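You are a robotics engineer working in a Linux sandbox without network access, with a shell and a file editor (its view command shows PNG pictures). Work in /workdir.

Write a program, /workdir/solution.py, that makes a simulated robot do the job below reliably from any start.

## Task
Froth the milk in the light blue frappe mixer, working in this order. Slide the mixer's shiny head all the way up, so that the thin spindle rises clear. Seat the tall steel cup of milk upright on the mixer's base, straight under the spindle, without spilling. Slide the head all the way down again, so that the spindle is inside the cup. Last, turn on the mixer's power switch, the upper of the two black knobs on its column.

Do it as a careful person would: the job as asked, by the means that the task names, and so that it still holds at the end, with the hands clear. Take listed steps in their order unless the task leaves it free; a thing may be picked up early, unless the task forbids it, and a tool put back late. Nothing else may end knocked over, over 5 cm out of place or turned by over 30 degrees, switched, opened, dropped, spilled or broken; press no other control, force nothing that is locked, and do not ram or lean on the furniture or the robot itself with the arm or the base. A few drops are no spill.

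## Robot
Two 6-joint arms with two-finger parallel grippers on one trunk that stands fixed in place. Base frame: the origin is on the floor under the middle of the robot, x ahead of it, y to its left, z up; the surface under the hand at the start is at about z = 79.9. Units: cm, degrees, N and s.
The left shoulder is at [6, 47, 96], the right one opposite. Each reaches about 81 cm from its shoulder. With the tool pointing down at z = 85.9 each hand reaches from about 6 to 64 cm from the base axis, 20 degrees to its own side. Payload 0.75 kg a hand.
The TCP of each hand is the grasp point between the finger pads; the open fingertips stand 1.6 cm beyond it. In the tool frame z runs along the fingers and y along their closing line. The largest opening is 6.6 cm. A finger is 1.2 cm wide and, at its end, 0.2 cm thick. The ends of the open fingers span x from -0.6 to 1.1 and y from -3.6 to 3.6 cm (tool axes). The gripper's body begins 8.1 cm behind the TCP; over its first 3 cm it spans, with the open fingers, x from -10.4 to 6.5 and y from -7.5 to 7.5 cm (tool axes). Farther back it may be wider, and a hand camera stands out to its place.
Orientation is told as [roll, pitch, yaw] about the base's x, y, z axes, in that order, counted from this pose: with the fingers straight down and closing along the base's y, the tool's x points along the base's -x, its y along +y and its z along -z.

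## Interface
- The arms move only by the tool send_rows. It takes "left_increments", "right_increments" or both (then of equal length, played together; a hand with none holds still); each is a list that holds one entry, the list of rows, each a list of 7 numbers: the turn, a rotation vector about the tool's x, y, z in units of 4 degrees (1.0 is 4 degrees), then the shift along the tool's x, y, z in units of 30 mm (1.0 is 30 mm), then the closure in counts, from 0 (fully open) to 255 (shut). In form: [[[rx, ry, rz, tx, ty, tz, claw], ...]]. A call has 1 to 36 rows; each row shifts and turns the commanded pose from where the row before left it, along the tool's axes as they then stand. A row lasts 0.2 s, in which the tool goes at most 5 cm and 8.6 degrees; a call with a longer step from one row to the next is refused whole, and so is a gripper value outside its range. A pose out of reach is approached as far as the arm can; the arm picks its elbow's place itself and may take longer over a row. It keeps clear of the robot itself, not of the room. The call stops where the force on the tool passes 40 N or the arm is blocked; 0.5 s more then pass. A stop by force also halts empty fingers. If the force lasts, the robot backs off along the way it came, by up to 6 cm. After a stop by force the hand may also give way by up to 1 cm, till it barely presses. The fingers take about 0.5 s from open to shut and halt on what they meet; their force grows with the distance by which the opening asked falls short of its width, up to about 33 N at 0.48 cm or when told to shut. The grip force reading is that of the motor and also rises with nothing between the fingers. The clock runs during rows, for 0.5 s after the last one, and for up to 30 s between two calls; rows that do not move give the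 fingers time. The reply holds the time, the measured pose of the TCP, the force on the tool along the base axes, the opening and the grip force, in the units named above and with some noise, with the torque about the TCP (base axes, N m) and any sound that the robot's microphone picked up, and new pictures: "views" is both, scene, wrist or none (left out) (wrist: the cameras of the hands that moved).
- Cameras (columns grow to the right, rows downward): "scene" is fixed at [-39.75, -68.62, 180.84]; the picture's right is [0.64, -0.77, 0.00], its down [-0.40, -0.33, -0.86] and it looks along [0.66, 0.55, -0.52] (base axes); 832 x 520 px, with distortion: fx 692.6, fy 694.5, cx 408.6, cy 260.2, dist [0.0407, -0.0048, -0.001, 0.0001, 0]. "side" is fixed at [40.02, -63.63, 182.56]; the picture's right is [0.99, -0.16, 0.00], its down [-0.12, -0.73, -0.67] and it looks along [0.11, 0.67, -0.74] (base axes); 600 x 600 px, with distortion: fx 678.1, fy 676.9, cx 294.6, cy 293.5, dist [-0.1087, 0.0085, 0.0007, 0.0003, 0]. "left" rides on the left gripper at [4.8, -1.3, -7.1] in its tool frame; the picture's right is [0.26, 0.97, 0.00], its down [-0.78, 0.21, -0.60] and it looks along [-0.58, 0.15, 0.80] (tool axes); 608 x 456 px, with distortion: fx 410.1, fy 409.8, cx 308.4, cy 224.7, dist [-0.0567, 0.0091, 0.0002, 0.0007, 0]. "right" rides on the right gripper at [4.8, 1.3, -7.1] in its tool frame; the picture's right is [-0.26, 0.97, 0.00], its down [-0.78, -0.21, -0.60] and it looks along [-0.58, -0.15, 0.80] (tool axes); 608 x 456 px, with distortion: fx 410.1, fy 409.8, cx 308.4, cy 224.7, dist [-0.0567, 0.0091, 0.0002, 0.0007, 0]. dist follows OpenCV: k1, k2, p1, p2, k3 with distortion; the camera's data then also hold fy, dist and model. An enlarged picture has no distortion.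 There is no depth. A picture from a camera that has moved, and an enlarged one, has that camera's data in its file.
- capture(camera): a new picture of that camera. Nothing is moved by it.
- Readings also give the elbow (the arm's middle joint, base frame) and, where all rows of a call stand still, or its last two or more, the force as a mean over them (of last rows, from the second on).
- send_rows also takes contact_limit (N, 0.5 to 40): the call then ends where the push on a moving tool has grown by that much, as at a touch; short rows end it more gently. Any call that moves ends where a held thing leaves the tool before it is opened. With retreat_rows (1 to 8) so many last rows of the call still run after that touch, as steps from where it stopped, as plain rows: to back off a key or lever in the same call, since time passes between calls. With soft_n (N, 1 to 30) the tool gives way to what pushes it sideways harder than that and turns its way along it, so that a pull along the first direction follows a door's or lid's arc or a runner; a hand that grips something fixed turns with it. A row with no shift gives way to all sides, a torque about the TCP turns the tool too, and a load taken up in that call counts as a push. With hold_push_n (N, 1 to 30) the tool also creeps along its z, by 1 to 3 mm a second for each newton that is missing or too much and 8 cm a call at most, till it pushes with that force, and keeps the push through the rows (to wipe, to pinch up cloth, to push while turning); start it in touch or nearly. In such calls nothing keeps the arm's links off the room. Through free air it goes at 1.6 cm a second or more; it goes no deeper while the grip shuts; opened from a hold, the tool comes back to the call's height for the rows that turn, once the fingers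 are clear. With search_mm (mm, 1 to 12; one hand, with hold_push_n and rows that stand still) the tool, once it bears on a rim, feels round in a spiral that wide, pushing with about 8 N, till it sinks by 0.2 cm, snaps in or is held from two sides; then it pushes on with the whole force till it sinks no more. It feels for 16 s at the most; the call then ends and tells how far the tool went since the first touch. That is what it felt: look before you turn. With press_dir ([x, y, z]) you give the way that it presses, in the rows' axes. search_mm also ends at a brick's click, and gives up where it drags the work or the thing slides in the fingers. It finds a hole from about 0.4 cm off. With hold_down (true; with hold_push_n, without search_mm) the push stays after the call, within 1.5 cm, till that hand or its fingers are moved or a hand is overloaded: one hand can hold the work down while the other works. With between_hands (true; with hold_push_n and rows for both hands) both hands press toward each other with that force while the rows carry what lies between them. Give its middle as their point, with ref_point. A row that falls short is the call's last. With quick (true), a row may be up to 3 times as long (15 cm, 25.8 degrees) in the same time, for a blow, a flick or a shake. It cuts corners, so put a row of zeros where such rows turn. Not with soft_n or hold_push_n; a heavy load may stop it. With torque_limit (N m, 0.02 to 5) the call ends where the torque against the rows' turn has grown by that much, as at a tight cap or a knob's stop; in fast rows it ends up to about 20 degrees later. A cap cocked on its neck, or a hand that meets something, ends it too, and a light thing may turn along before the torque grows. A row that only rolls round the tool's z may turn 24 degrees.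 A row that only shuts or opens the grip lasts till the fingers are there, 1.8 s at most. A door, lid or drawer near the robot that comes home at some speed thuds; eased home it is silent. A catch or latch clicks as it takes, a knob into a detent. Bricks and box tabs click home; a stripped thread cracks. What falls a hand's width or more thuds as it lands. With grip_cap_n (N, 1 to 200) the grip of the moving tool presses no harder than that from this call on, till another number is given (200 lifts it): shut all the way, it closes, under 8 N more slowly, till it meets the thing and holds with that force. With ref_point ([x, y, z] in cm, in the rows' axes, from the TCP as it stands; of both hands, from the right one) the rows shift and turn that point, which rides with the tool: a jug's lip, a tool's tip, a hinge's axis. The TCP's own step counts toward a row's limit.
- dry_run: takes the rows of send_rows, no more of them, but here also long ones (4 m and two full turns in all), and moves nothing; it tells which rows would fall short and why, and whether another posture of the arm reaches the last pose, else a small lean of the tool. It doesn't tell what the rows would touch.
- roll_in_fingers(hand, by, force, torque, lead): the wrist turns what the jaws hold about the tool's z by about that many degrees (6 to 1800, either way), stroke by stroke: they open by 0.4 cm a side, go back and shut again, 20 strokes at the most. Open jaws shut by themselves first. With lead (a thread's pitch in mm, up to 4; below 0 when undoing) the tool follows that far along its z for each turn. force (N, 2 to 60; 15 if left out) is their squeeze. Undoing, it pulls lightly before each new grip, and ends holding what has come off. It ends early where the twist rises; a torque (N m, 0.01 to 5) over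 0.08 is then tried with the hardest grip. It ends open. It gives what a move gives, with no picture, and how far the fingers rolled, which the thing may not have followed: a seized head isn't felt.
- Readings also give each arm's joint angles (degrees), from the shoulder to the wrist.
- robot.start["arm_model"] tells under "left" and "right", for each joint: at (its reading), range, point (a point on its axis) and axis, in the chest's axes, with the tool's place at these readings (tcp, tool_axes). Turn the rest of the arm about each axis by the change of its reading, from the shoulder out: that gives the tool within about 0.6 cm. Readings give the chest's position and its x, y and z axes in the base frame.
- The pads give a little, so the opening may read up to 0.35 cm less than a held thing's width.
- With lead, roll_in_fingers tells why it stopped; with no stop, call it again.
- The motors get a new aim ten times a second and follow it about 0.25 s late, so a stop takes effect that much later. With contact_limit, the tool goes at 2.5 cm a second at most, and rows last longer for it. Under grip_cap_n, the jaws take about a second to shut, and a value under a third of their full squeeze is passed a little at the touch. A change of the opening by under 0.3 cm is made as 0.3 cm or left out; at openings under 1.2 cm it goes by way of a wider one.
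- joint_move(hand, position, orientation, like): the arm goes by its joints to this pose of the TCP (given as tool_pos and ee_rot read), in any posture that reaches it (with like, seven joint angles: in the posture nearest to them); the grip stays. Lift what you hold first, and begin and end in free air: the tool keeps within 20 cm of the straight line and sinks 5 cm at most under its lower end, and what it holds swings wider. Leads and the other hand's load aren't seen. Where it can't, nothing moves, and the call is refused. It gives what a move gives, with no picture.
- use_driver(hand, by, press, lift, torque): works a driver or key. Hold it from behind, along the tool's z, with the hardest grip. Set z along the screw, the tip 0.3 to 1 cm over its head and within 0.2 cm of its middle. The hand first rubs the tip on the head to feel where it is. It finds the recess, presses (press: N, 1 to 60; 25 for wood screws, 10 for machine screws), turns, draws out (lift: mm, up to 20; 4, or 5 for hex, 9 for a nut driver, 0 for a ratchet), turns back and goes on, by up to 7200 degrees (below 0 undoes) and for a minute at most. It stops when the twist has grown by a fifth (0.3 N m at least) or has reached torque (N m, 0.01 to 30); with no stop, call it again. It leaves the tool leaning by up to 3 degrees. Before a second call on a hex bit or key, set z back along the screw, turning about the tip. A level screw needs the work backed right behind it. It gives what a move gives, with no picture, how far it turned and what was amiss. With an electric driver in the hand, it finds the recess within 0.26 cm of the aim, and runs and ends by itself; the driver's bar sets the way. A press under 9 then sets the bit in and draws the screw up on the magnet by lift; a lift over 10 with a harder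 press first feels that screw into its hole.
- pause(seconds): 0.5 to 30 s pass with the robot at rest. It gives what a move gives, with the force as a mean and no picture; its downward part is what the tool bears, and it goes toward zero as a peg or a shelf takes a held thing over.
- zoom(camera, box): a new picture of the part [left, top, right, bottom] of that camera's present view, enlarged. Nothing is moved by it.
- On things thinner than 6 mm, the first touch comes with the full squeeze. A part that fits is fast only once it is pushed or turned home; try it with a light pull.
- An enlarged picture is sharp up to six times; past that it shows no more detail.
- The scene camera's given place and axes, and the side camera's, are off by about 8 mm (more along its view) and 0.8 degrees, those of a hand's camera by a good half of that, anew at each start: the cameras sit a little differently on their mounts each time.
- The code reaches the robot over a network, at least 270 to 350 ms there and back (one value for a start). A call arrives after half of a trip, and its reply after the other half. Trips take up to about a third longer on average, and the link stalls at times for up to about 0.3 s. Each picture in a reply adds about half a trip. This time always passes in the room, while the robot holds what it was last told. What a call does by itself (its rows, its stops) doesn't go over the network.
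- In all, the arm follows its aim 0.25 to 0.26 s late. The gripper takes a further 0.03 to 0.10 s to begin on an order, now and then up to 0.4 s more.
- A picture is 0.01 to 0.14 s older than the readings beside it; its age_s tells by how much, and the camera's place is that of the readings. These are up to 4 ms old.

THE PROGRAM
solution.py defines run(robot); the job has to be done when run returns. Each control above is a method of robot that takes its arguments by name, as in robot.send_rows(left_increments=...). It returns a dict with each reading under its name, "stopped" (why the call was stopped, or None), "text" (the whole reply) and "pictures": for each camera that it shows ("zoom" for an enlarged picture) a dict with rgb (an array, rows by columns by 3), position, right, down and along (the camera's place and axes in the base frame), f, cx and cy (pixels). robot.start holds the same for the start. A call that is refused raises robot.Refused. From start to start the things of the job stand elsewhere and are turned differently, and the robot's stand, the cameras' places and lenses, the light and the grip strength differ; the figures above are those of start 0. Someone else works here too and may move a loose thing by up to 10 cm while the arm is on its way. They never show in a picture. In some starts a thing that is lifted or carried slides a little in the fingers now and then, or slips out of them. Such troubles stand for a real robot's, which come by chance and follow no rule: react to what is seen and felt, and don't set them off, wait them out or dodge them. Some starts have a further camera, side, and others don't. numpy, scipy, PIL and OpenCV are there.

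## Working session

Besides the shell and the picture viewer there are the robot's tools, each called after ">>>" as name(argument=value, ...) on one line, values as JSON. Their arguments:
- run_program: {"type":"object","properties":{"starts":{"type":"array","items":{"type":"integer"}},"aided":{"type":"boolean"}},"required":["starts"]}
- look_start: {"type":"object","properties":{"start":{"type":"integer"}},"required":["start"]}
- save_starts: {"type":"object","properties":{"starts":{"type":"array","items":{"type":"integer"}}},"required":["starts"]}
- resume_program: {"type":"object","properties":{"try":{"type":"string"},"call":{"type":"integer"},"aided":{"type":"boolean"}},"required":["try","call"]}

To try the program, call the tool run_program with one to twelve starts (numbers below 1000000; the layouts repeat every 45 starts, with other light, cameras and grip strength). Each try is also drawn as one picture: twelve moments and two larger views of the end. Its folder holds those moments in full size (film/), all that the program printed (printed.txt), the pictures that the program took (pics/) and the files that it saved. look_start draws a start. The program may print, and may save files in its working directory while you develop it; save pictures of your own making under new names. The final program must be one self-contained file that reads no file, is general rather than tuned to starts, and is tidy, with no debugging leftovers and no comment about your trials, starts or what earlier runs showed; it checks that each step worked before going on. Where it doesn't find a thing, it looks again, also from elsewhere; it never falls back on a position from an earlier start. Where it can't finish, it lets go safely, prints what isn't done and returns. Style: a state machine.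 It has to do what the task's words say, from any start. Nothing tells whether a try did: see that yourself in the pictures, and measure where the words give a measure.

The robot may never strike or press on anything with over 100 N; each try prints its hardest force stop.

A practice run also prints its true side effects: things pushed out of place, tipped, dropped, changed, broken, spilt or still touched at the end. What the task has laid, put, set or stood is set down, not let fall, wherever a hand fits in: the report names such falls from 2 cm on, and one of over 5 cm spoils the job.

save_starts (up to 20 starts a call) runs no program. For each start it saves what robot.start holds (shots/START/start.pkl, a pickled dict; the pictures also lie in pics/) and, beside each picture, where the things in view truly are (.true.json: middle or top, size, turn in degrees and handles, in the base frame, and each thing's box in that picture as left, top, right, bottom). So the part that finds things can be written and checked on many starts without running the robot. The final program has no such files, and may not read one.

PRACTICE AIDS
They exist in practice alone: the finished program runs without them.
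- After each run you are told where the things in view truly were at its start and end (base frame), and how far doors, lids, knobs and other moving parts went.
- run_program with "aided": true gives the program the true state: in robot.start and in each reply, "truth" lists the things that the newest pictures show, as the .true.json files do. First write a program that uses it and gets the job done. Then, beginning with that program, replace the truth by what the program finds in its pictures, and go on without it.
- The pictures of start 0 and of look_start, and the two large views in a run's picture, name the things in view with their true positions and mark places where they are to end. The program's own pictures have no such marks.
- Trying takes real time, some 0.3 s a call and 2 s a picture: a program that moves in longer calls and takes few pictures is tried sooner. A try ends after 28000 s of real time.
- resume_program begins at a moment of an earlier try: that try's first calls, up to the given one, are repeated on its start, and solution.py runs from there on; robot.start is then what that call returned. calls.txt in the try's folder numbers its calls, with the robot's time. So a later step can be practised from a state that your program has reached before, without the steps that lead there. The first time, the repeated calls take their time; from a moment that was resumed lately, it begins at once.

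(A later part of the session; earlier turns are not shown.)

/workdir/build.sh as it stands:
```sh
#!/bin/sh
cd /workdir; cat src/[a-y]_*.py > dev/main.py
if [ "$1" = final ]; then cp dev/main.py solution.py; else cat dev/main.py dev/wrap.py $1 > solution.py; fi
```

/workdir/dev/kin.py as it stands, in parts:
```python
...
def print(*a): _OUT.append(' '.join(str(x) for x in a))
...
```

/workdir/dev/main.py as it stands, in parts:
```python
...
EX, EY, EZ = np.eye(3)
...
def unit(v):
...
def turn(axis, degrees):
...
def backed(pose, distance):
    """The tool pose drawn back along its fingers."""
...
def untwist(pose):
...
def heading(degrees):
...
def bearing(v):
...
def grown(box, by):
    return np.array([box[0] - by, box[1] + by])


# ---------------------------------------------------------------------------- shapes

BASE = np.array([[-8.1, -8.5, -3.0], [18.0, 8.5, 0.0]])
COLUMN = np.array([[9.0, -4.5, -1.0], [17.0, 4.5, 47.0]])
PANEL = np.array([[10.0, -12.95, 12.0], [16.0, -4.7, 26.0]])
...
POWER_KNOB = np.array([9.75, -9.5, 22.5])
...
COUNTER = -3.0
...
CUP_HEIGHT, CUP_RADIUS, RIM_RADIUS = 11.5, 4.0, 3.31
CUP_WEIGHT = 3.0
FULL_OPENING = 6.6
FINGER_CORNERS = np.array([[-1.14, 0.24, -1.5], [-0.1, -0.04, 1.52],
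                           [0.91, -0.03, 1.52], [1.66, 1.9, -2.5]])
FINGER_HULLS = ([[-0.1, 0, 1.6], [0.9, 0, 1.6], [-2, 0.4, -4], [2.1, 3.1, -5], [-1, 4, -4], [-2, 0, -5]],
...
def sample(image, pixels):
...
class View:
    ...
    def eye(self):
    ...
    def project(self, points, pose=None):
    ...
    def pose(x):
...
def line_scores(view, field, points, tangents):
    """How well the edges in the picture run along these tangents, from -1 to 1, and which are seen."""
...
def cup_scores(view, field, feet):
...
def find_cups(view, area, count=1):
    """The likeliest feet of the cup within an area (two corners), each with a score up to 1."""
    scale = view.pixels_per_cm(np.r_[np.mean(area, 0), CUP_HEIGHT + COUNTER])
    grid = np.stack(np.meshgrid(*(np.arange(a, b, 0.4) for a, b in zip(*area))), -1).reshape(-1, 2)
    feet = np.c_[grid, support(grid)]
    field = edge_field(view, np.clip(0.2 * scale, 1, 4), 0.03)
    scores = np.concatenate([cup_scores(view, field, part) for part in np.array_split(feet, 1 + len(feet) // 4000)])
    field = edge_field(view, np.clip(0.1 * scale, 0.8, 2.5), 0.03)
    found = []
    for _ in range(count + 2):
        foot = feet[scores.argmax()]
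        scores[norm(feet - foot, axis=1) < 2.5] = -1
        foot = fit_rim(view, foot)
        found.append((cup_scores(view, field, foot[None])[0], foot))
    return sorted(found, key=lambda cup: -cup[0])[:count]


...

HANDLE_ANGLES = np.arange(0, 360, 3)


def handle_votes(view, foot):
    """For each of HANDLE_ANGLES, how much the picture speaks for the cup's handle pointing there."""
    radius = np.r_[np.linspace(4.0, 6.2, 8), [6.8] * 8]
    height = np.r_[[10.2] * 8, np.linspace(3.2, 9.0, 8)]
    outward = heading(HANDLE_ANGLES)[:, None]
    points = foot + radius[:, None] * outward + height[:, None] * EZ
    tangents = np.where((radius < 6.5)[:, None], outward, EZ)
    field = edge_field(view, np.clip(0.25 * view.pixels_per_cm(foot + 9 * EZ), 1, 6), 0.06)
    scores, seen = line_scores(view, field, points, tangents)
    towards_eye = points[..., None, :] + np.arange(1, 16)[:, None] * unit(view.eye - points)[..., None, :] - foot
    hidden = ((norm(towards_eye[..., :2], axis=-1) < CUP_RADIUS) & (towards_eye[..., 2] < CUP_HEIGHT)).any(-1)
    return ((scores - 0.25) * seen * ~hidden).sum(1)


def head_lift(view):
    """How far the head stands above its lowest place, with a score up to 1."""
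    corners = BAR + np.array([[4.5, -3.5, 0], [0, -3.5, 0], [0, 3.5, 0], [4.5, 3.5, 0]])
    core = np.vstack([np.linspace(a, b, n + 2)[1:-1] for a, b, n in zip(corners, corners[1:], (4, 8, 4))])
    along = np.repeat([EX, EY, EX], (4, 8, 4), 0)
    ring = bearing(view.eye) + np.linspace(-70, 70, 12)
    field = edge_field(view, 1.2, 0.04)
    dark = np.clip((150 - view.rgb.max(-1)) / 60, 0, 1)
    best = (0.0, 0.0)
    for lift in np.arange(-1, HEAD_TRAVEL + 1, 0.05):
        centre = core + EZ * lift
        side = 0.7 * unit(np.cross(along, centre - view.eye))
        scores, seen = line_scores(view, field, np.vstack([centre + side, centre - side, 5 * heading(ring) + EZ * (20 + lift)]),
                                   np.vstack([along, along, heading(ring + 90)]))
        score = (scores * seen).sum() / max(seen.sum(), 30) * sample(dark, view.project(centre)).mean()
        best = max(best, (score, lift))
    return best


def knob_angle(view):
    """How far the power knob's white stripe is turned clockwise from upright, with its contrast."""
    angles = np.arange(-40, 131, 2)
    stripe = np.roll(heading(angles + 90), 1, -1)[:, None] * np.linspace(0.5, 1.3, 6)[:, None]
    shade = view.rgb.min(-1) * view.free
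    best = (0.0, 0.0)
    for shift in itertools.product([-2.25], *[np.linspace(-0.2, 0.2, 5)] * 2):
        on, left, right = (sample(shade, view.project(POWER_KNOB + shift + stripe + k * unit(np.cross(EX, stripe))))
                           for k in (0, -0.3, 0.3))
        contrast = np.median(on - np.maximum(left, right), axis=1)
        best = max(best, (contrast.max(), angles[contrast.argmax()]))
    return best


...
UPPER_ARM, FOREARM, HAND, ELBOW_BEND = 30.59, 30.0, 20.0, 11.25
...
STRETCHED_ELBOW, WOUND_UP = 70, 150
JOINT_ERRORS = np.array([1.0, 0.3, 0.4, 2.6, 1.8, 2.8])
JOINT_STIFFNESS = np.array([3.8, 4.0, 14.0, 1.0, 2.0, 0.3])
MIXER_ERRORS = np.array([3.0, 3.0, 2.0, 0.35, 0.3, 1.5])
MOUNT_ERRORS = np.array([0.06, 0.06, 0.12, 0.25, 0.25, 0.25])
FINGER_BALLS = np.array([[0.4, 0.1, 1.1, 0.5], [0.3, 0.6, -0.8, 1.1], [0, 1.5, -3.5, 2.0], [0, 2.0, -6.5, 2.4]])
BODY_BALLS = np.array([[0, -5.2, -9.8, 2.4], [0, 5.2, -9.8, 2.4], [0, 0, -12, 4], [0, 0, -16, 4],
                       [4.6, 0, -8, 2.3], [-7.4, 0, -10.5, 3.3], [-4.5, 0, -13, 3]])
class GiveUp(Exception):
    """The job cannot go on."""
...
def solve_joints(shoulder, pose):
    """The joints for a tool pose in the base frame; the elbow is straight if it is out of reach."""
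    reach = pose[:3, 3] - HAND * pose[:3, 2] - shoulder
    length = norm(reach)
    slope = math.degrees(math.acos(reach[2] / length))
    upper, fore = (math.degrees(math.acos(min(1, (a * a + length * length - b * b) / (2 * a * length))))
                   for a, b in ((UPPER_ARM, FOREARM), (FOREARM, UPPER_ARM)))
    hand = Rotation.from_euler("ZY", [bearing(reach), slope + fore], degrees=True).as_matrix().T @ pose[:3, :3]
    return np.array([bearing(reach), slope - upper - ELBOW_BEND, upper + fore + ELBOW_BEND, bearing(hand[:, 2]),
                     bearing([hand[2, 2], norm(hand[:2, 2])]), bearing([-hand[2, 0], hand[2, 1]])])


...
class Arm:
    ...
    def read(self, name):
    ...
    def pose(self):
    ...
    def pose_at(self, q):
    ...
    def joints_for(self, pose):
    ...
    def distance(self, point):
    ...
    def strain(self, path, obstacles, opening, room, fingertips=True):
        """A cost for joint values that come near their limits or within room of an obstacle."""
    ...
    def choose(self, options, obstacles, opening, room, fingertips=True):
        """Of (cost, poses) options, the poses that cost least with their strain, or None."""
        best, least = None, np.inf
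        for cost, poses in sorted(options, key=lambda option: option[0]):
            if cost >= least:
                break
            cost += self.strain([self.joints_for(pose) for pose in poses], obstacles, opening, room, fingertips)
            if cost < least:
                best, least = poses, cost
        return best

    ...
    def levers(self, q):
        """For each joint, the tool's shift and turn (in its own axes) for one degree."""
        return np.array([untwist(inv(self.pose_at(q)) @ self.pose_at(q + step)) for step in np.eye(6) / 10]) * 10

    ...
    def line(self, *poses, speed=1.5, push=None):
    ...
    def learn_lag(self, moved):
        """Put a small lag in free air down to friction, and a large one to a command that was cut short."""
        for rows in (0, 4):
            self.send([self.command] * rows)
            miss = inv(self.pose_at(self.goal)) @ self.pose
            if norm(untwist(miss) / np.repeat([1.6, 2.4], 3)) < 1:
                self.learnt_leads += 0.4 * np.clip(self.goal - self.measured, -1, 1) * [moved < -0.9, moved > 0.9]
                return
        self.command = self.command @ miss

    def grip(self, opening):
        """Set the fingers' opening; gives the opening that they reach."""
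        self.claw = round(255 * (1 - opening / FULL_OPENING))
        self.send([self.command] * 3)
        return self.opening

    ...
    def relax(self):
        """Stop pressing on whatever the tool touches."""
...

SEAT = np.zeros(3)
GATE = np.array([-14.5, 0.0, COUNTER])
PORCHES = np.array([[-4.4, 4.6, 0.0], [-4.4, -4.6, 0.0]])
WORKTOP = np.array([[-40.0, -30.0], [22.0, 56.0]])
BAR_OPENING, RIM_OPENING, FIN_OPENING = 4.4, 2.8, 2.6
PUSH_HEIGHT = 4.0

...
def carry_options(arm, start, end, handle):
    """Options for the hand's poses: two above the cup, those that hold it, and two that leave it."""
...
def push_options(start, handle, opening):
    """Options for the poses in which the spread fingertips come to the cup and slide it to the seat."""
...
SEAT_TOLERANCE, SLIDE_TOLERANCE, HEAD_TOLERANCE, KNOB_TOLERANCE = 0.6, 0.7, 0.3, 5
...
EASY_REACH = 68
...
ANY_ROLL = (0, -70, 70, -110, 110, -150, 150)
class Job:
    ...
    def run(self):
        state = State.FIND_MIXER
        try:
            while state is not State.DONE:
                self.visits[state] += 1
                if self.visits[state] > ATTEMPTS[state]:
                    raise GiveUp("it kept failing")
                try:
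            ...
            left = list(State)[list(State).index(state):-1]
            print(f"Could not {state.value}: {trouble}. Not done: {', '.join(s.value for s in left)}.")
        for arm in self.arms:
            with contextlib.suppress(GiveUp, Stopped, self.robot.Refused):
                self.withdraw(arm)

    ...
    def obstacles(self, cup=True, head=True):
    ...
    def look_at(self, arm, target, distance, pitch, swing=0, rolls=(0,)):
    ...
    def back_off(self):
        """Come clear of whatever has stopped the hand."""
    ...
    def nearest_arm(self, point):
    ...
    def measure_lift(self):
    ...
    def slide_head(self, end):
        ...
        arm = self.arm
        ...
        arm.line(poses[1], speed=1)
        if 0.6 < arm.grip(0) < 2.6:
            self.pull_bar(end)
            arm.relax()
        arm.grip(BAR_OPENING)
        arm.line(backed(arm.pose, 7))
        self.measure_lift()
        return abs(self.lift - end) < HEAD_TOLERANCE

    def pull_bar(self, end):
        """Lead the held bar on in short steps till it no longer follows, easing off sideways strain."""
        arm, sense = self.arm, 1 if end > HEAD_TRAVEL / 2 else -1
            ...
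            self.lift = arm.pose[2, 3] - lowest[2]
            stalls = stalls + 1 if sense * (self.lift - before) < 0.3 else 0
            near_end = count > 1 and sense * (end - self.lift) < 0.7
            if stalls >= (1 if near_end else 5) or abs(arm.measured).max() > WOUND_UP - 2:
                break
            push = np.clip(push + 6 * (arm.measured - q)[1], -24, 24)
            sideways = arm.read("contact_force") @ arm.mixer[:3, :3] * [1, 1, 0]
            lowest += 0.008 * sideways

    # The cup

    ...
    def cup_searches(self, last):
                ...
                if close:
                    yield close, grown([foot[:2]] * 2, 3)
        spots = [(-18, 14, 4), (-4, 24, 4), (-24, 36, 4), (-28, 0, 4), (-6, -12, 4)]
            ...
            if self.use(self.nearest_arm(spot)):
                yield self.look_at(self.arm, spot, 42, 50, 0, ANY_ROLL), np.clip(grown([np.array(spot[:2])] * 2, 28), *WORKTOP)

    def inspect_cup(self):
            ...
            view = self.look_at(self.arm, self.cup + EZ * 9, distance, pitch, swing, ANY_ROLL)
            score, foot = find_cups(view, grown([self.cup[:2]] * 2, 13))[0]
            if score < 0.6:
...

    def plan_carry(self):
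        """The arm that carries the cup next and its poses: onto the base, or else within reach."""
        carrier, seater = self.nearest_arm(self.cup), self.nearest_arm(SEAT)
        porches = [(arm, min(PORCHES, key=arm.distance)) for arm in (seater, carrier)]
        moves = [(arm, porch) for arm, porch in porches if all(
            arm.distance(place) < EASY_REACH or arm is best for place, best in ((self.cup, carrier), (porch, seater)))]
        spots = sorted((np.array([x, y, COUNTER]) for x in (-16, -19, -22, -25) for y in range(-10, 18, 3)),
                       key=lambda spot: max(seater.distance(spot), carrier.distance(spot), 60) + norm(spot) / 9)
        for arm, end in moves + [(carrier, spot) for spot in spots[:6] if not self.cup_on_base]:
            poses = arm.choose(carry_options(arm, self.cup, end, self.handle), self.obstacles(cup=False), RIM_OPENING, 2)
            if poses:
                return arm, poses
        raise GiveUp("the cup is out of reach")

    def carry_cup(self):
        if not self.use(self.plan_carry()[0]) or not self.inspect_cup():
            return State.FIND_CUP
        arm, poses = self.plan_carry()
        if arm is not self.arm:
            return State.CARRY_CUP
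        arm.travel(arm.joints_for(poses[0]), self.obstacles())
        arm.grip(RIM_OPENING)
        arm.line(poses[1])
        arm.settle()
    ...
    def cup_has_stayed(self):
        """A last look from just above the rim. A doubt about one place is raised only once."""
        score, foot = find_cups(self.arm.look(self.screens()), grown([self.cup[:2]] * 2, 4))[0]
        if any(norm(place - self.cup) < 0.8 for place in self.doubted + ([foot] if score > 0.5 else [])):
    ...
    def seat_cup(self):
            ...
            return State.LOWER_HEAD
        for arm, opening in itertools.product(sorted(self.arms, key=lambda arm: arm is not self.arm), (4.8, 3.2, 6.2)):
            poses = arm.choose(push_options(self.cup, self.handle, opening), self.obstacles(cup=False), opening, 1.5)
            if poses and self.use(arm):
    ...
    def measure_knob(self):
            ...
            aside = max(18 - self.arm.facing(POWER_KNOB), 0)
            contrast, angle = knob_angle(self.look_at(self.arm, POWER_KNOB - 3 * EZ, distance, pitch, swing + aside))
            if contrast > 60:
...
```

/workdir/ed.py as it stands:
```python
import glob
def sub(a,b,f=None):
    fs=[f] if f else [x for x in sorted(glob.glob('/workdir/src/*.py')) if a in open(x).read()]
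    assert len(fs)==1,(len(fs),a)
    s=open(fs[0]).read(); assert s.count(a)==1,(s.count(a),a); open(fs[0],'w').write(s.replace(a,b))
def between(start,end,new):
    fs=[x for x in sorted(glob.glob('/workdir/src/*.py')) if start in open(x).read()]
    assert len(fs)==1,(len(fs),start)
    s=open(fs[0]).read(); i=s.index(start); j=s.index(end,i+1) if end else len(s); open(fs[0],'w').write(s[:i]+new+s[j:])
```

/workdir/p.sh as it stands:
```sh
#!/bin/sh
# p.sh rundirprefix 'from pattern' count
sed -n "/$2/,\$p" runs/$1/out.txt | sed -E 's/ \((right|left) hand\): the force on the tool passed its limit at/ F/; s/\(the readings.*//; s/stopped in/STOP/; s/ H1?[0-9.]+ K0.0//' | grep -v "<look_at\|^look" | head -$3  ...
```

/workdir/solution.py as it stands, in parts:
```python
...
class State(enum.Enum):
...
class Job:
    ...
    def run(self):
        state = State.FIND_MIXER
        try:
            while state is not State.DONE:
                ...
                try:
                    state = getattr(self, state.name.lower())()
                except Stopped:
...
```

```bash
cd /workdir && for s in 52 666; do ./p.sh 032_start$s "== LOWER_HEAD" 26 190 | sed -E 's/ C\[.*h-?[0-9]+//' | grep -v learn_lag; echo; done; awk 'length>105{print FILENAME": "FNR": "length}' src/*.py
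```

```text
== LOWER_HEAD -> SWITCH_ON
knob 157 0
235.9 r grip<switch_on [-6.6 -13.7 24.6] e [-0. -0.2 0.3] F [-15 -4 -6] w 2.57 q [21 13 80 2 47 4]
238.0 r travel<switch_on [0.7 -12.3 27.2] e [0.1 -0.1 0.1] F [-16 -7 -3] w 2.57 q [20 19 77 -8 25 13]
240.2 r line<switch_on [5. -10.8 24.2] e [-0. -0.2 -0.1] F [-20 -6 -4] w 2.57 q [20 30 66 -7 26 12]
241.8 r settle<switch_on [5.2 -10.5 24.5] e [0.1 0. 0.2] F [-15 -4 -2] w 2.57 q [20 30 66 -6 25 11]
243.4 r settle<switch_on [5.1 -10.5 24.4] e [-0. 0.1 0.1] F [2 1 4] w 2.57 q [20 30 66 -5 25 11]
245.8 r line<switch_on [7.1 -9.9 22.9] e [-0. -0.1 -0.1] F [-22 -8 -5] w 2.57 q [20 35 59 -5 27 10]
247.4 r relax<switch_on [7.1 -9.9 22.9] e [0. -0. -0.] F [-2 -3 -4] w 2.57 q [20 35 59 -4 27 10]
249.0 r grip<switch_on [7.1 -10. 22.9] e [0. -0.1 -0. ] F [-8 -4 0] w 1.46 q [20 35 59 -5 27 11] H0.0 K0.7
251.5 r switch_on [7.1 -9.9 22.8] e [0. 0. 0.] F [-11 -6 1] w 1.25 q [20 35 59 -5 27 26] H0.0 K7.9 STOP row 9 (right hand): the arm was blocked (hand on something out
253.1 r relax<switch_on [7.1 -10. 22.8] e [0. -0. 0.] F [3 2 4] w 1.22 q [20 35 59 -5 27 26] H0.0 K8.1
254.7 r grip<switch_on [7.2 -10. 22.9] e [0.1 -0.1 0.1] F [3 2 3] w 2.63 q [19 35 59 -5 26 25] H0.0 K8.2
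257.3 r line<switch_on [0.1 -12.7 27.1] e [0.2 -0. -0.3] F [20 6 3] w 2.63 q [20 17 80 -7 23 28] H0.0 K8.2
== SWITCH_ON -> SWITCH_ON
knob 166 8
264.3 r grip<switch_on [-6.7 -13.6 23.9] e [-0.2 -0. -0.4] F [7 2 -4] w 2.6 q [21 13 81 2 46 4] H0.0 K8.2
268.3 r travel<switch_on [0.5 -12.5 25.9] e [0.2 -0.2 -0.5] F [-15 -5 -1] w 2.6 q [20 18 85 -15 13 28] H0.0 K8.2
270.5 r line<switch_on [5.2 -11. 23.7] e [0.2 -0.3 -0.3] F [-18 -6 -3] w 2.6 q [20 28 72 -13 15 26] H0.0 K8.2
272.1 r settle<switch_on [5. -10.5 24. ] e [0. 0.2 -0.1] F [-16 -6 -2] w 2.6 q [20 29 71 -13 17 27] H0.0 K8.2
274.5 r line<switch_on [7.1 -9.8 23. ] e [-0. 0.1 0. ] F [-21 -8 -4] w 2.6 q [20 34 64 -10 19 23] H0.0 K8.2
276.1 r relax<switch_on [7.1 -9.9 22.9] e [0. -0.1 -0.1] F [-8 -2 -3] w 2.6 q [20 34 64 -9 19 23] H0.0 K8.2

== LOWER_HEAD -> SWITCH_ON
knob 177 0
232.3 r grip<switch_on [-9.9 -13.5 24.7] e [0.2 -0.1 0.1] F [-12 -12 -6] w 2.6 q [46 24 65 -22 55 29]
243.2 r travel<switch_on [-0.1 -13.2 20.9] e [0.2 -0.1 -0. ] F [-12 -9 4] w 2.6 q [40 38 85 -164 45 -17]
245.7 r line<switch_on [4.9 -11. 21.9] e [0.2 -0.1 -0. ] F [-18 -14 2] w 2.6 q [38 47 66 -163 35 -19]
248.9 r line<switch_on [6.9 -10. 22.2] e [0. 0. 0.] F [-10 -5 0] w 2.65 q [38 52 56 -160 29 -23] STOP row 11 F 40 N 
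250.6 r relax<switch_on [6.9 -10. 22.2] e [0. -0. 0.] F [-18 -9 -1] w 2.65 q [38 52 56 -160 29 -23] H0.0 K0.1
252.4 r grip<switch_on [7. -10. 22.2] e [0. -0. -0.] F [-16 -8 1] w 1.53 q [38 52 56 -160 29 -23] H0.0 K1.1
258.1 r switch_on [6.7 -9.7 22.5] e [-0.2 0.3 0.3] F [-9 -4 1] w 1.36 q [38 52 56 -160 30 76] H0.0 K90.0
259.8 r relax<switch_on [6.7 -9.7 22.5] e [-0. 0. 0.] F [1 2 -2] w 1.36 q [38 52 56 -160 30 76] H0.0 K90.0
261.5 r grip<switch_on [6.8 -9.7 22.4] e [0. -0. -0.] F [4 5 -1] w 2.56 q [38 52 56 -160 30 76] H0.0 K90.0
264.6 r line<switch_on [-1. -13.7 20.8] e [0.3 -0.3 -0.2] F [15 13 -7] w 2.56 q [40 37 88 -164 47 83] H0.0 K90.0
== SWITCH_ON -> SWITCH_ON
knob 165 90
== SWITCH_ON -> FROTH
282.4 r travel<withdraw [-32.6 -50.6 33.7] e [-0. 0. -0.3] F [-9 1 -11] w 6.56 q [0 -19 92 0 108 0] H0.0 K90.0
== FROTH -> DONE

src/c_vision.py: 55: 106
src/c_vision.py: 129: 109
src/c_vision.py: 261: 116
src/c_vision.py: 276: 107
src/c_vision.py: 297: 113
src/c_vision.py: 298: 110
src/c_vision.py: 305: 106
src/c_vision.py: 314: 128
src/c_vision.py: 328: 116
src/d_arm.py: 13: 112
src/d_arm.py: 43: 111
src/d_arm.py: 44: 112
src/d_arm.py: 59: 110
src/d_arm.py: 222: 112
src/d_arm.py: 237: 113
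src/d_arm.py: 241: 107
src/d_arm.py: 270: 106
src/d_arm.py: 288: 110
src/d_arm.py: 341: 108
src/d_arm.py: 346: 114
src/e_plans.py: 63: 107
src/e_plans.py: 75: 109
src/e_plans.py: 76: 106
src/e_plans.py: 118: 110
src/e_plans.py: 124: 110
src/e_plans.py: 125: 106
src/e_plans.py: 133: 107
src/e_plans.py: 143: 107
src/f_job.py: 246: 127
src/f_job.py: 267: 119
src/f_job.py: 268: 108
src/f_job.py: 269: 112
src/f_job.py: 271: 121
src/f_job.py: 353: 119
src/f_job.py: 354: 117
src/f_job.py: 371: 117
```

```bash
cd /workdir && python3 - <<'E'
from ed import *
sub('''        if 0.6 < arm.grip(0) < 2.6:
            self.pull_bar(end)
            arm.relax()
        arm.grip(BAR_OPENING)
        arm.line(backed(arm.pose, 7))
        self.measure_lift()
        return abs(self.lift - end) < HEAD_TOLERANCE
''','''        stop_felt = 0.6 < arm.grip(0) < 2.6 and self.pull_bar(end)
        arm.relax()
        arm.grip(BAR_OPENING)
        arm.line(backed(arm.pose, 7))
        self.measure_lift()
        return abs(self.lift - end) < HEAD_TOLERANCE * (1 if stop_felt else 0.4)
''')
sub('''        """Lead the held bar on in short steps till it no longer follows, easing off sideways strain."""''',
'''        """Lead the held bar on in short steps, easing off sideways strain; True if it meets its stop."""''')
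sub('''            stalls = stalls + 1 if sense * (self.lift - before) < 0.3 else 0
            near_end = count > 1 and sense * (end - self.lift) < 0.7
            if stalls >= (1 if near_end else 5) or abs(arm.measured).max() > WOUND_UP - 2:
                break
''','''            gain = sense * (self.lift - before)
            if gain < 0.1 and count > 1 and sense * (end - self.lift) < 0.7:
                return True
            stalls = stalls + 1 if gain < 0.3 else 0
            if stalls >= 5 or abs(arm.measured).max() > WOUND_UP - 2:
                break
''')
sub('''            lowest += 0.008 * sideways
''','''            lowest += 0.008 * sideways
        return False
''')
# long lines
sub('''    scores = np.concatenate([cup_scores(view, field, part) for part in np.array_split(feet, 1 + len(feet) // 4000)])''',
'''    batches = np.array_split(feet, 1 + len(feet) // 4000)
    scores = np.concatenate([cup_scores(view, field, batch) for batch in batches])''')
sub('''    towards_eye = points[..., None, :] + np.arange(1, 16)[:, None] * unit(view.eye - points)[..., None, :] - foot
    hidden = ((norm(towards_eye[..., :2], axis=-1) < CUP_RADIUS) & (towards_eye[..., 2] < CUP_HEIGHT)).any(-1)''',
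'''    rays = points[..., None, :] + np.arange(1, 16)[:, None] * unit(view.eye - points)[..., None, :] - foot
    hidden = ((norm(rays[..., :2], axis=-1) < CUP_RADIUS) & (rays[..., 2] < CUP_HEIGHT)).any(-1)''')
sub('''        scores, seen = line_scores(view, field, np.vstack([centre + side, centre - side, 5 * heading(ring) + EZ * (20 + lift)]),
                                   np.vstack([along, along, heading(ring + 90)]))''',
'''        points = np.vstack([centre + side, centre - side, 5 * heading(ring) + EZ * (20 + lift)])
        scores, seen = line_scores(view, field, points, np.vstack([along, along, heading(ring + 90)]))''')
sub('''        on, left, right = (sample(shade, view.project(POWER_KNOB + shift + stripe + k * unit(np.cross(EX, stripe))))
''','''        on, left, right = (sample(shade, view.project(POWER_KNOB + shift + stripe + k * across))
''')
sub('''    shade = view.rgb.min(-1) * view.free
''','''    across = unit(np.cross(EX, stripe))
    shade = view.rgb.min(-1) * view.free
''')
sub('''FINGER_BALLS = np.array([[0.4, 0.1, 1.1, 0.5], [0.3, 0.6, -0.8, 1.1], [0, 1.5, -3.5, 2.0], [0, 2.0, -6.5, 2.4]])''',
'''# The hand as balls: x, y, z in the tool's frame and a radius.
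FINGER_BALLS = np.array([[0.4, 0.1, 1.1, 0.5], [0.3, 0.6, -0.8, 1.1], [0, 1.5, -3.5, 2], [0, 2, -6.5, 2.4]])''')
sub('''    hand = Rotation.from_euler("ZY", [bearing(reach), slope + fore], degrees=True).as_matrix().T @ pose[:3, :3]
    return np.array([bearing(reach), slope - upper - ELBOW_BEND, upper + fore + ELBOW_BEND, bearing(hand[:, 2]),
                     bearing([hand[2, 2], norm(hand[:2, 2])]), bearing([-hand[2, 0], hand[2, 1]])])''',
'''    hand = (turn(EZ, bearing(reach)) @ turn(EY, slope + fore)).T @ pose[:3, :3]
    wrist = map(bearing, (hand[:, 2], [hand[2, 2], norm(hand[:2, 2])], [-hand[2, 0], hand[2, 1]]))
    return np.array([bearing(reach), slope - upper - ELBOW_BEND, upper + fore + ELBOW_BEND, *wrist])''')
sub('''            cost += self.strain([self.joints_for(pose) for pose in poses], obstacles, opening, room, fingertips)''',
'''            path = [self.joints_for(pose) for pose in poses]
            cost += self.strain(path, obstacles, opening, room, fingertips)''')
sub('''        return np.array([untwist(inv(self.pose_at(q)) @ self.pose_at(q + step)) for step in np.eye(6) / 10]) * 10''',
'''        back = inv(self.pose_at(q))
        return np.array([untwist(back @ self.pose_at(q + step)) for step in np.eye(6) / 10]) * 10''')
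sub('''                self.learnt_leads += 0.4 * np.clip(self.goal - self.measured, -1, 1) * [moved < -0.9, moved > 0.9]''',
'''                lag = np.clip(self.goal - self.measured, -1, 1)
                self.learnt_leads += 0.4 * lag * [moved < -0.9, moved > 0.9]''')
sub('''                yield self.look_at(self.arm, spot, 42, 50, 0, ANY_ROLL), np.clip(grown([np.array(spot[:2])] * 2, 28), *WORKTOP)''',
'''                yield self.look_at(self.arm, spot, 42, 50, 0, ANY_ROLL), np.clip(square(spot, 28), *WORKTOP)''')
sub("grown([foot[:2]] * 2, 3)","square(foot, 3)")
sub("grown([self.cup[:2]] * 2, 13)","square(self.cup, 13)")
sub("grown([self.cup[:2]] * 2, 4)","square(self.cup, 4)")
sub('''    return np.array([box[0] - by, box[1] + by])
''','''    return np.array([box[0] - by, box[1] + by])


def square(centre, half):
    """Two corners of a level square round a point."""
    return np.asarray(centre)[:2] + [[-half], [half]]
''')
between("    def plan_carry(","    def carry_cup(",'''    def plan_carry(self):
        """The arm that carries the cup next and its poses: onto the base, or else within reach."""
        carrier, seater = self.nearest_arm(self.cup), self.nearest_arm(SEAT)
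        moves = []
        for arm in (seater, carrier):
            porch = min(PORCHES, key=arm.distance)
            if all(arm is nearest or arm.distance(place) < EASY_REACH
                   for place, nearest in ((self.cup, carrier), (porch, seater))):
                moves.append((arm, porch))

        def stretch(spot):
            return max(seater.distance(spot), carrier.distance(spot), 60) + norm(spot) / 9

        if not self.cup_on_base:
            moves += [(carrier, spot) for spot in sorted(RELAY_SPOTS, key=stretch)[:6]]
        for arm, end in moves:
            options = carry_options(arm, self.cup, end, self.handle)
            poses = arm.choose(options, self.obstacles(cup=False), RIM_OPENING, 2)
            if poses:
                return arm, poses
        raise GiveUp("the cup is out of reach")

''')
sub('''SEAT = np.zeros(3)
GATE = np.array([-14.5, 0.0, COUNTER])
PORCHES = np.array([[-4.4, 4.6, 0.0], [-4.4, -4.6, 0.0]])
''','''# The cup's way: perhaps to a relay spot that both arms reach, to the gate before the base,
# up onto a porch beside the head, and from there sliding to the seat under the spindle.
RELAY_SPOTS = np.array([[x, y, COUNTER] for x in (-16, -19, -22, -25) for y in range(-10, 18, 3)])
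GATE = np.array([-14.5, 0.0, COUNTER])
PORCHES = np.array([[-4.4, 4.6, 0.0], [-4.4, -4.6, 0.0]])
SEAT = np.zeros(3)
''')
sub('''        for arm, opening in itertools.product(sorted(self.arms, key=lambda arm: arm is not self.arm), (4.8, 3.2, 6.2)):
            poses = arm.choose(push_options(self.cup, self.handle, opening), self.obstacles(cup=False), opening, 1.5)''',
'''        arms = sorted(self.arms, key=lambda arm: arm is not self.arm)
        for arm, opening in itertools.product(arms, PUSH_OPENINGS):
            options = push_options(self.cup, self.handle, opening)
            poses = arm.choose(options, self.obstacles(cup=False), opening, 1.5)''')
sub("PUSH_HEIGHT = 4.0","PUSH_HEIGHT, PUSH_OPENINGS = 4.0, (4.8, 3.2, 6.2)")
sub('''            contrast, angle = knob_angle(self.look_at(self.arm, POWER_KNOB - 3 * EZ, distance, pitch, swing + aside))''',
'''            view = self.look_at(self.arm, POWER_KNOB - 3 * EZ, distance, pitch, swing + aside)
            contrast, angle = knob_angle(view)''')
sub('''{', '.join(s.value for s in left)}.")
''','''{', '.join(s.value for s in left)}.")
            if self.arm.claw == SHUT:
                self.back_off()
''')
sub("round(255 * (1 - opening / FULL_OPENING))","round(SHUT * (1 - opening / FULL_OPENING))")
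sub("FULL_OPENING = 6.6\n","""
# One finger, in the tool's frame, with the hand shut.
""")
sub("CUP_WEIGHT = 3.0\n","CUP_WEIGHT = 3.0\nHANDLE_ANGLES = np.arange(0, 360, 3)\nFULL_OPENING, SHUT = 6.6, 255\n")
sub('''HANDLE_ANGLES = np.arange(0, 360, 3)


def handle_votes''','def handle_votes','src/c_vision.py')
sub("BASE = np.array([[-8.1","# The mixer's parts as boxes (two corners) and points, with the head down.\nBASE = np.array([[-8.1")
sub("JOINT_ERRORS = np.array([1.0, 0.3, 0.4, 2.6, 1.8, 2.8])\nJOINT_STIFFNESS = np.array([3.8, 4.0, 14.0, 1.0, 2.0, 0.3])\n","JOINT_STIFFNESS = np.array([3.8, 4.0, 14.0, 1.0, 2.0, 0.3])\n\n# How far the joints' readings, the mixer's first pose and the camera's mount are likely to be off.\nJOINT_ERRORS = np.array([1.0, 0.3, 0.4, 2.6, 1.8, 2.8])\n")
sub("# The hand as balls","\n# The hand as balls")
E
awk 'length>110{print FILENAME": "FNR": "length}' src/*.py; sed -i 's/            j.lift=W\[.lift.\]=end$/            j.lift=W["lift"]=end; return True/' sim.py; ./build.sh; python3 -m pyflakes dev/main.py 2>&1 | head; python3 - <<'E'
import re
s=open('/workdir/dev/main.py').read()
for n in set(re.findall(r'\b[A-Z][A-Z_]{2,}\b',s))|set(re.findall(r'def (\w+)',s)):
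    if len(re.findall(r'\b'+n+r'\b',s))<2: print('once',n)
E
python3 sim.py 0 45
```

```text
python3.13: No module named pyflakes
once switch_on
once ZYZ
once lower_head
once BORDER_REPLICATE
once find_cup
once seat_cup
once CC_STAT_AREA
once find_mixer
once raise_head
once carry_cup
5 cup [ 8. 19.] h324 l42r54 q2 43 2s [] 
6 cup [-13.  17.] h84 l54 q2 55 1s ['look_at 0.5'] 
9 cup [-26.  35.] h249 l58r50 q2 57 1s ['look_at -0.0'] 
24 cup [-16.  11.] h207 l54 q2 54 1s ['look_at 0.5'] 
41 cup [-7. 20.] h351 l46r50 q2 45 2s [] 
45 of 45
```

```bash
cd /workdir && python3 - <<'E'
from ed import *
sub('''        state = State.FIND_MIXER
        try:''','''        steps = {State.FIND_MIXER: self.find_mixer, State.RAISE_HEAD: self.raise_head,
                 State.FIND_CUP: self.find_cup, State.CARRY_CUP: self.carry_cup,
                 State.SEAT_CUP: self.seat_cup, State.LOWER_HEAD: self.lower_head,
                 State.SWITCH_ON: self.switch_on, State.FROTH: self.froth}
        state = State.FIND_MIXER
        try:''')
sub("state = getattr(self, state.name.lower())()","state = steps[state]()")
E
./build.sh final; python3 sim.py 0 3; grep -n -i "truth\|trial\|debug\|pickle\|open(" solution.py; wc solution.py
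```

```text
3 of 3
 1488  8177 67437 solution.py
```

>>> run_program(starts=[1000,1001,1002,1003,1004,1005,1006,1007,1008,1009,1010,1011])

```text
start 1000: the program ran to its end; ended at 315 s after 135 calls; force stops 0; side effects: none; picture: runs/033_start1000/film.png
truly, at the start (base frame, cm): mixer head middle [70.7, -16.4, 106.3], slid to 12.0 (shut 0.0, open 12.0); tall mixer cup middle [65.6, 10.7, 85.2], turned 167.0 degrees; mixer cup stand top [69.7, -16.4, 82.4], turned -84.0 degrees; power switch of the frappe mixer middle [79.5, -25.0, 104.9], turned to 0.0 degrees (shut 0.0, open 90.0); juicer cover middle [52.9, 37.9, 116.9], turned to 0.0 degrees (shut 0.0, open 95.0); juicer start key middle [53.1, 35.2, 131.4], slid to -0.0 (shut 0.0, open 0.4); left squeezing drum middle [62.1, 46.1, 118.4], turned to -0.0 degrees (shut 0.0, open 360.0); still water key middle [62.5, -50.3, 113.9], slid to -0.0 (shut 0.0, open 0.4); white-lidded ginseng canister middle [31.5, 66.2, 87.6], turned -84.0 degrees; power switch of the orange juicer middle [53.5, 24.2, 131.4], turned to 90.0 degrees (shut 0.0, open 90.0); sparkling water key middle [63.5, -60.3, 113.9], slid to -0.0 (shut 0.0, open 0.4); right squeezing drum middle [63.5, 32.2, 118.4], turned to -0.0 degrees (shut 0.0, open 360.0); peel drawer middle [58.2, 48.7, 87.9], slid to 0.0 (shut 0.0, open 11.0); mixer rinse key middle [49.8, 79.6, 102.6], slid to -0.0 (shut 0.0, open 0.4)
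truly, at the end (base frame, cm): mixer head middle [70.7, -16.4, 106.3], slid to 12.0 (shut 0.0, open 12.0); tall mixer cup middle [70.6, -17.6, 88.2], turned 132.0 degrees; mixer cup stand top [69.7, -16.4, 82.4], turned -84.0 degrees; power switch of the frappe mixer middle [79.5, -25.0, 104.9], turned to 90.0 degrees (shut 0.0, open 90.0); juicer cover middle [52.9, 37.9, 116.9], turned to 0.0 degrees (shut 0.0, open 95.0); juicer start key middle [53.1, 35.2, 131.4], slid to -0.0 (shut 0.0, open 0.4); left squeezing drum middle [62.1, 46.1, 118.4], turned to -0.0 degrees (shut 0.0, open 360.0); still water key middle [62.5, -50.3, 113.9], slid to -0.0 (shut 0.0, open 0.4); white-lidded ginseng canister middle [31.5, 66.2, 87.6], turned -84.0 degrees; power switch of the orange juicer middle [53.5, 24.2, 131.4], turned to 90.0 degrees (shut 0.0, open 90.0); sparkling water key middle [63.5, -60.3, 113.9], slid to -0.0 (shut 0.0, open 0.4); right squeezing drum middle [63.5, 32.2, 118.4], turned to -0.0 degrees (shut 0.0, open 360.0); peel drawer middle [58.2, 48.7, 87.9], slid to 0.0 (shut 0.0, open 11.0); mixer rinse key middle [49.8, 79.6, 102.6], slid to -0.0 (shut 0.0, open 0.4)
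truly, parts that move: mixer head slides from 0 (shut) to 120 (open) mm: 120 at the start, -0 to 120 on the way, 120 at the end; power switch of the frappe mixer turns from 0 (shut) to 90 (open) degrees: 0 at the start, 0 to 90 on the way, 90 at the end; juicer cover turns from 0 (shut) to 95 (open) degrees: 0 at the start, 0 to 0 on the way, 0 at the end; juicer start key slides from 0 (shut) to 4 (open) mm: -0 at the start, -0 to -0 on the way, -0 at the end; left squeezing drum turns from 0 (shut) to 360 (open) degrees: -0 at the start, -0 to -0 on the way, -0 at the end; still water key slides from 0 (shut) to 4 (open) mm: -0 at the start, -0 to -0 on the way, -0 at the end; power switch of the orange juicer turns from 0 (shut) to 90 (open) degrees: 90 at the start, 90 to 90 on the way, 90 at the end; sparkling water key slides from 0 (shut) to 4 (open) mm: -0 at the start, -0 to -0 on the way, -0 at the end
Done: the cup is seated, the head is down and the power is on.

start 1001: the program ran to its end; ended at 296 s after 137 calls; force stops 0; side effects: none; picture: runs/033_start1001/film.png
truly, at the start (base frame, cm): mixer head middle [63.4, -9.6, 105.9], slid to 12.0 (shut 0.0, open 12.0); tall mixer cup middle [47.1, 11.5, 84.8], turned 1.0 degrees; mixer cup stand top [62.4, -9.5, 82.0], turned -94.0 degrees; power switch of the frappe mixer middle [70.6, -19.6, 104.5], turned to 0.0 degrees (shut 0.0, open 90.0); sparkling water key middle [48.8, -51.6, 113.5], slid to -0.0 (shut 0.0, open 0.4); still water key middle [49.6, -41.7, 113.5], slid to -0.0 (shut 0.0, open 0.4); juicer cover middle [55.0, 46.9, 116.5], turned to 0.0 degrees (shut 0.0, open 95.0); juicer start key middle [54.8, 44.2, 131.0], slid to -0.0 (shut 0.0, open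 0.4); power switch of the orange juicer middle [53.3, 33.3, 131.0], turned to 90.0 degrees (shut 0.0, open 90.0); right squeezing drum middle [64.5, 39.5, 118.0], turned to -0.0 degrees (shut 0.0, open 360.0); left squeezing drum middle [65.5, 53.4, 118.0], turned to -0.0 degrees (shut 0.0, open 360.0); power switch of the cream whipper middle [48.0, -82.2, 99.0], turned to 90.0 degrees (shut 0.0, open 90.0); white-lidded ginseng canister middle [38.7, 78.4, 87.2], turned -94.0 degrees; peel drawer middle [62.1, 56.7, 87.5], slid to 0.0 (shut 0.0, open 11.0)
truly, at the end (base frame, cm): mixer head middle [63.4, -9.6, 105.9], slid to 12.0 (shut 0.0, open 12.0); tall mixer cup middle [61.2, -8.5, 87.8], turned -45.0 degrees; mixer cup stand top [62.4, -9.5, 82.0], turned -94.0 degrees; power switch of the frappe mixer middle [70.6, -19.6, 104.5], turned to 89.8 degrees (shut 0.0, open 90.0); sparkling water key middle [48.8, -51.6, 113.5], slid to -0.0 (shut 0.0, open 0.4); still water key middle [49.6, -41.7, 113.5], slid to -0.0 (shut 0.0, open 0.4); juicer cover middle [55.0, 46.9, 116.5], turned to 0.0 degrees (shut 0.0, open 95.0); juicer start key middle [54.8, 44.2, 131.0], slid to -0.0 (shut 0.0, open 0.4); power switch of the orange juicer middle [53.3, 33.3, 131.0], turned to 90.0 degrees (shut 0.0, open 90.0); right squeezing drum middle [64.5, 39.5, 118.0], turned to -0.0 degrees (shut 0.0, open 360.0); left squeezing drum middle [65.5, 53.4, 118.0], turned to -0.0 degrees (shut 0.0, open 360.0); power switch of the cream whipper middle [48.0, -82.2, 99.0], turned to 90.0 degrees (shut 0.0, open 90.0); white-lidded ginseng canister middle [38.7, 78.4, 87.2], turned -94.0 degrees; peel drawer middle [62.1, 56.7, 87.5], slid to 0.0 (shut 0.0, open 11.0)
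truly, parts that move: mixer head slides from 0 (shut) to 120 (open) mm: 120 at the start, -0 to 120 on the way, 120 at the end; power switch of the frappe mixer turns from 0 (shut) to 90 (open) degrees: 0 at the start, 0 to 90 on the way, 89.8 at the end; sparkling water key slides from 0 (shut) to 4 (open) mm: -0 at the start, -0 to -0 on the way, -0 at the end; still water key slides from 0 (shut) to 4 (open) mm: -0 at the start, -0 to -0 on the way, -0 at the end; juicer cover turns from 0 (shut) to 95 (open) degrees: 0 at the start, 0 to 0 on the way, 0 at the end; juicer start key slides from 0 (shut) to 4 (open) mm: -0 at the start, -0 to -0 on the way, -0 at the end; power switch of the orange juicer turns from 0 (shut) to 90 (open) degrees: 90 at the start, 90 to 90 on the way, 90 at the end; right squeezing drum turns from 0 (shut) to 360 (open) degrees: -0 at the start, -0 to -0 on the way, -0 at the end
Done: the cup is seated, the head is down and the power is on.

start 1002: the program ran to its end; ended at 308 s after 136 calls; force stops 3, the hardest at 40 N; side effects: none; picture: runs/033_start1002/film.png
truly, at the start (base frame, cm): mixer head middle [67.7, -10.2, 107.8], slid to 12.0 (shut 0.0, open 12.0); tall mixer cup middle [67.9, 15.4, 86.6], turned 1.0 degrees; mixer cup stand top [66.7, -10.3, 83.9], turned -86.0 degrees; power switch of the frappe mixer middle [76.2, -19.2, 106.4], turned to 0.0 degrees (shut 0.0, open 90.0); juicer cover middle [51.7, 44.6, 118.4], turned to 0.0 degrees (shut 0.0, open 95.0); juicer start key middle [51.9, 41.9, 132.9], slid to -0.0 (shut 0.0, open 0.4); still water key middle [58.4, -43.9, 115.4], slid to -0.0 (shut 0.0, open 0.4); sparkling water key middle [59.0, -53.9, 115.4], slid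 to -0.0 (shut 0.0, open 0.4); left squeezing drum middle [61.2, 52.5, 119.9], turned to -0.0 degrees (shut 0.0, open 360.0); power switch of the orange juicer middle [51.8, 30.8, 132.9], turned to 90.0 degrees (shut 0.0, open 90.0); right squeezing drum middle [62.1, 38.5, 119.9], turned to -0.0 degrees (shut 0.0, open 360.0); white-lidded ginseng canister middle [31.3, 73.6, 89.1], turned -86.0 degrees; peel drawer middle [57.4, 55.2, 89.4], slid to 0.0 (shut 0.0, open 11.0)
truly, at the end (base frame, cm): mixer head middle [67.7, -10.2, 107.8], slid to 12.0 (shut 0.0, open 12.0); tall mixer cup middle [65.8, -9.1, 89.6], turned -50.0 degrees; mixer cup stand top [66.7, -10.3, 83.9], turned -86.0 degrees; power switch of the frappe mixer middle [76.2, -19.2, 106.4], turned to 90.0 degrees (shut 0.0, open 90.0); juicer cover middle [51.7, 44.6, 118.4], turned to 0.0 degrees (shut 0.0, open 95.0); juicer start key middle [51.9, 41.9, 132.9], slid to -0.0 (shut 0.0, open 0.4); still water key middle [58.4, -43.9, 115.4], slid to -0.0 (shut 0.0, open 0.4); sparkling water key middle [59.0, -53.9, 115.4], slid to -0.0 (shut 0.0, open 0.4); left squeezing drum middle [61.2, 52.5, 119.9], turned to -0.0 degrees (shut 0.0, open 360.0); power switch of the orange juicer middle [51.8, 30.8, 132.9], turned to 90.0 degrees (shut 0.0, open 90.0); right squeezing drum middle [62.1, 38.5, 119.9], turned to -0.0 degrees (shut 0.0, open 360.0); white-lidded ginseng canister middle [31.3, 73.6, 89.1], turned -86.0 degrees; peel drawer middle [57.4, 55.2, 89.4], slid to 0.0 (shut 0.0, open 11.0)
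truly, parts that move: mixer head slides from 0 (shut) to 120 (open) mm: 120 at the start, -0 to 120 on the way, 120 at the end; power switch of the frappe mixer turns from 0 (shut) to 90 (open) degrees: 0 at the start, 0 to 90 on the way, 90 at the end; juicer cover turns from 0 (shut) to 95 (open) degrees: 0 at the start, 0 to 0 on the way, 0 at the end; juicer start key slides from 0 (shut) to 4 (open) mm: -0 at the start, -0 to -0 on the way, -0 at the end; still water key slides from 0 (shut) to 4 (open) mm: -0 at the start, -0 to -0 on the way, -0 at the end; sparkling water key slides from 0 (shut) to 4 (open) mm: -0 at the start, -0 to -0 on the way, -0 at the end; left squeezing drum turns from 0 (shut) to 360 (open) degrees: -0 at the start, -0 to -0 on the way, -0 at the end; power switch of the orange juicer turns from 0 (shut) to 90 (open) degrees: 90 at the start, 90 to 90 on the way, 90 at the end
Done: the cup is seated, the head is down and the power is on.

start 1003: the program ran to its end; ended at 258 s after 111 calls; force stops 0; side effects: none; picture: runs/033_start1003/film.png
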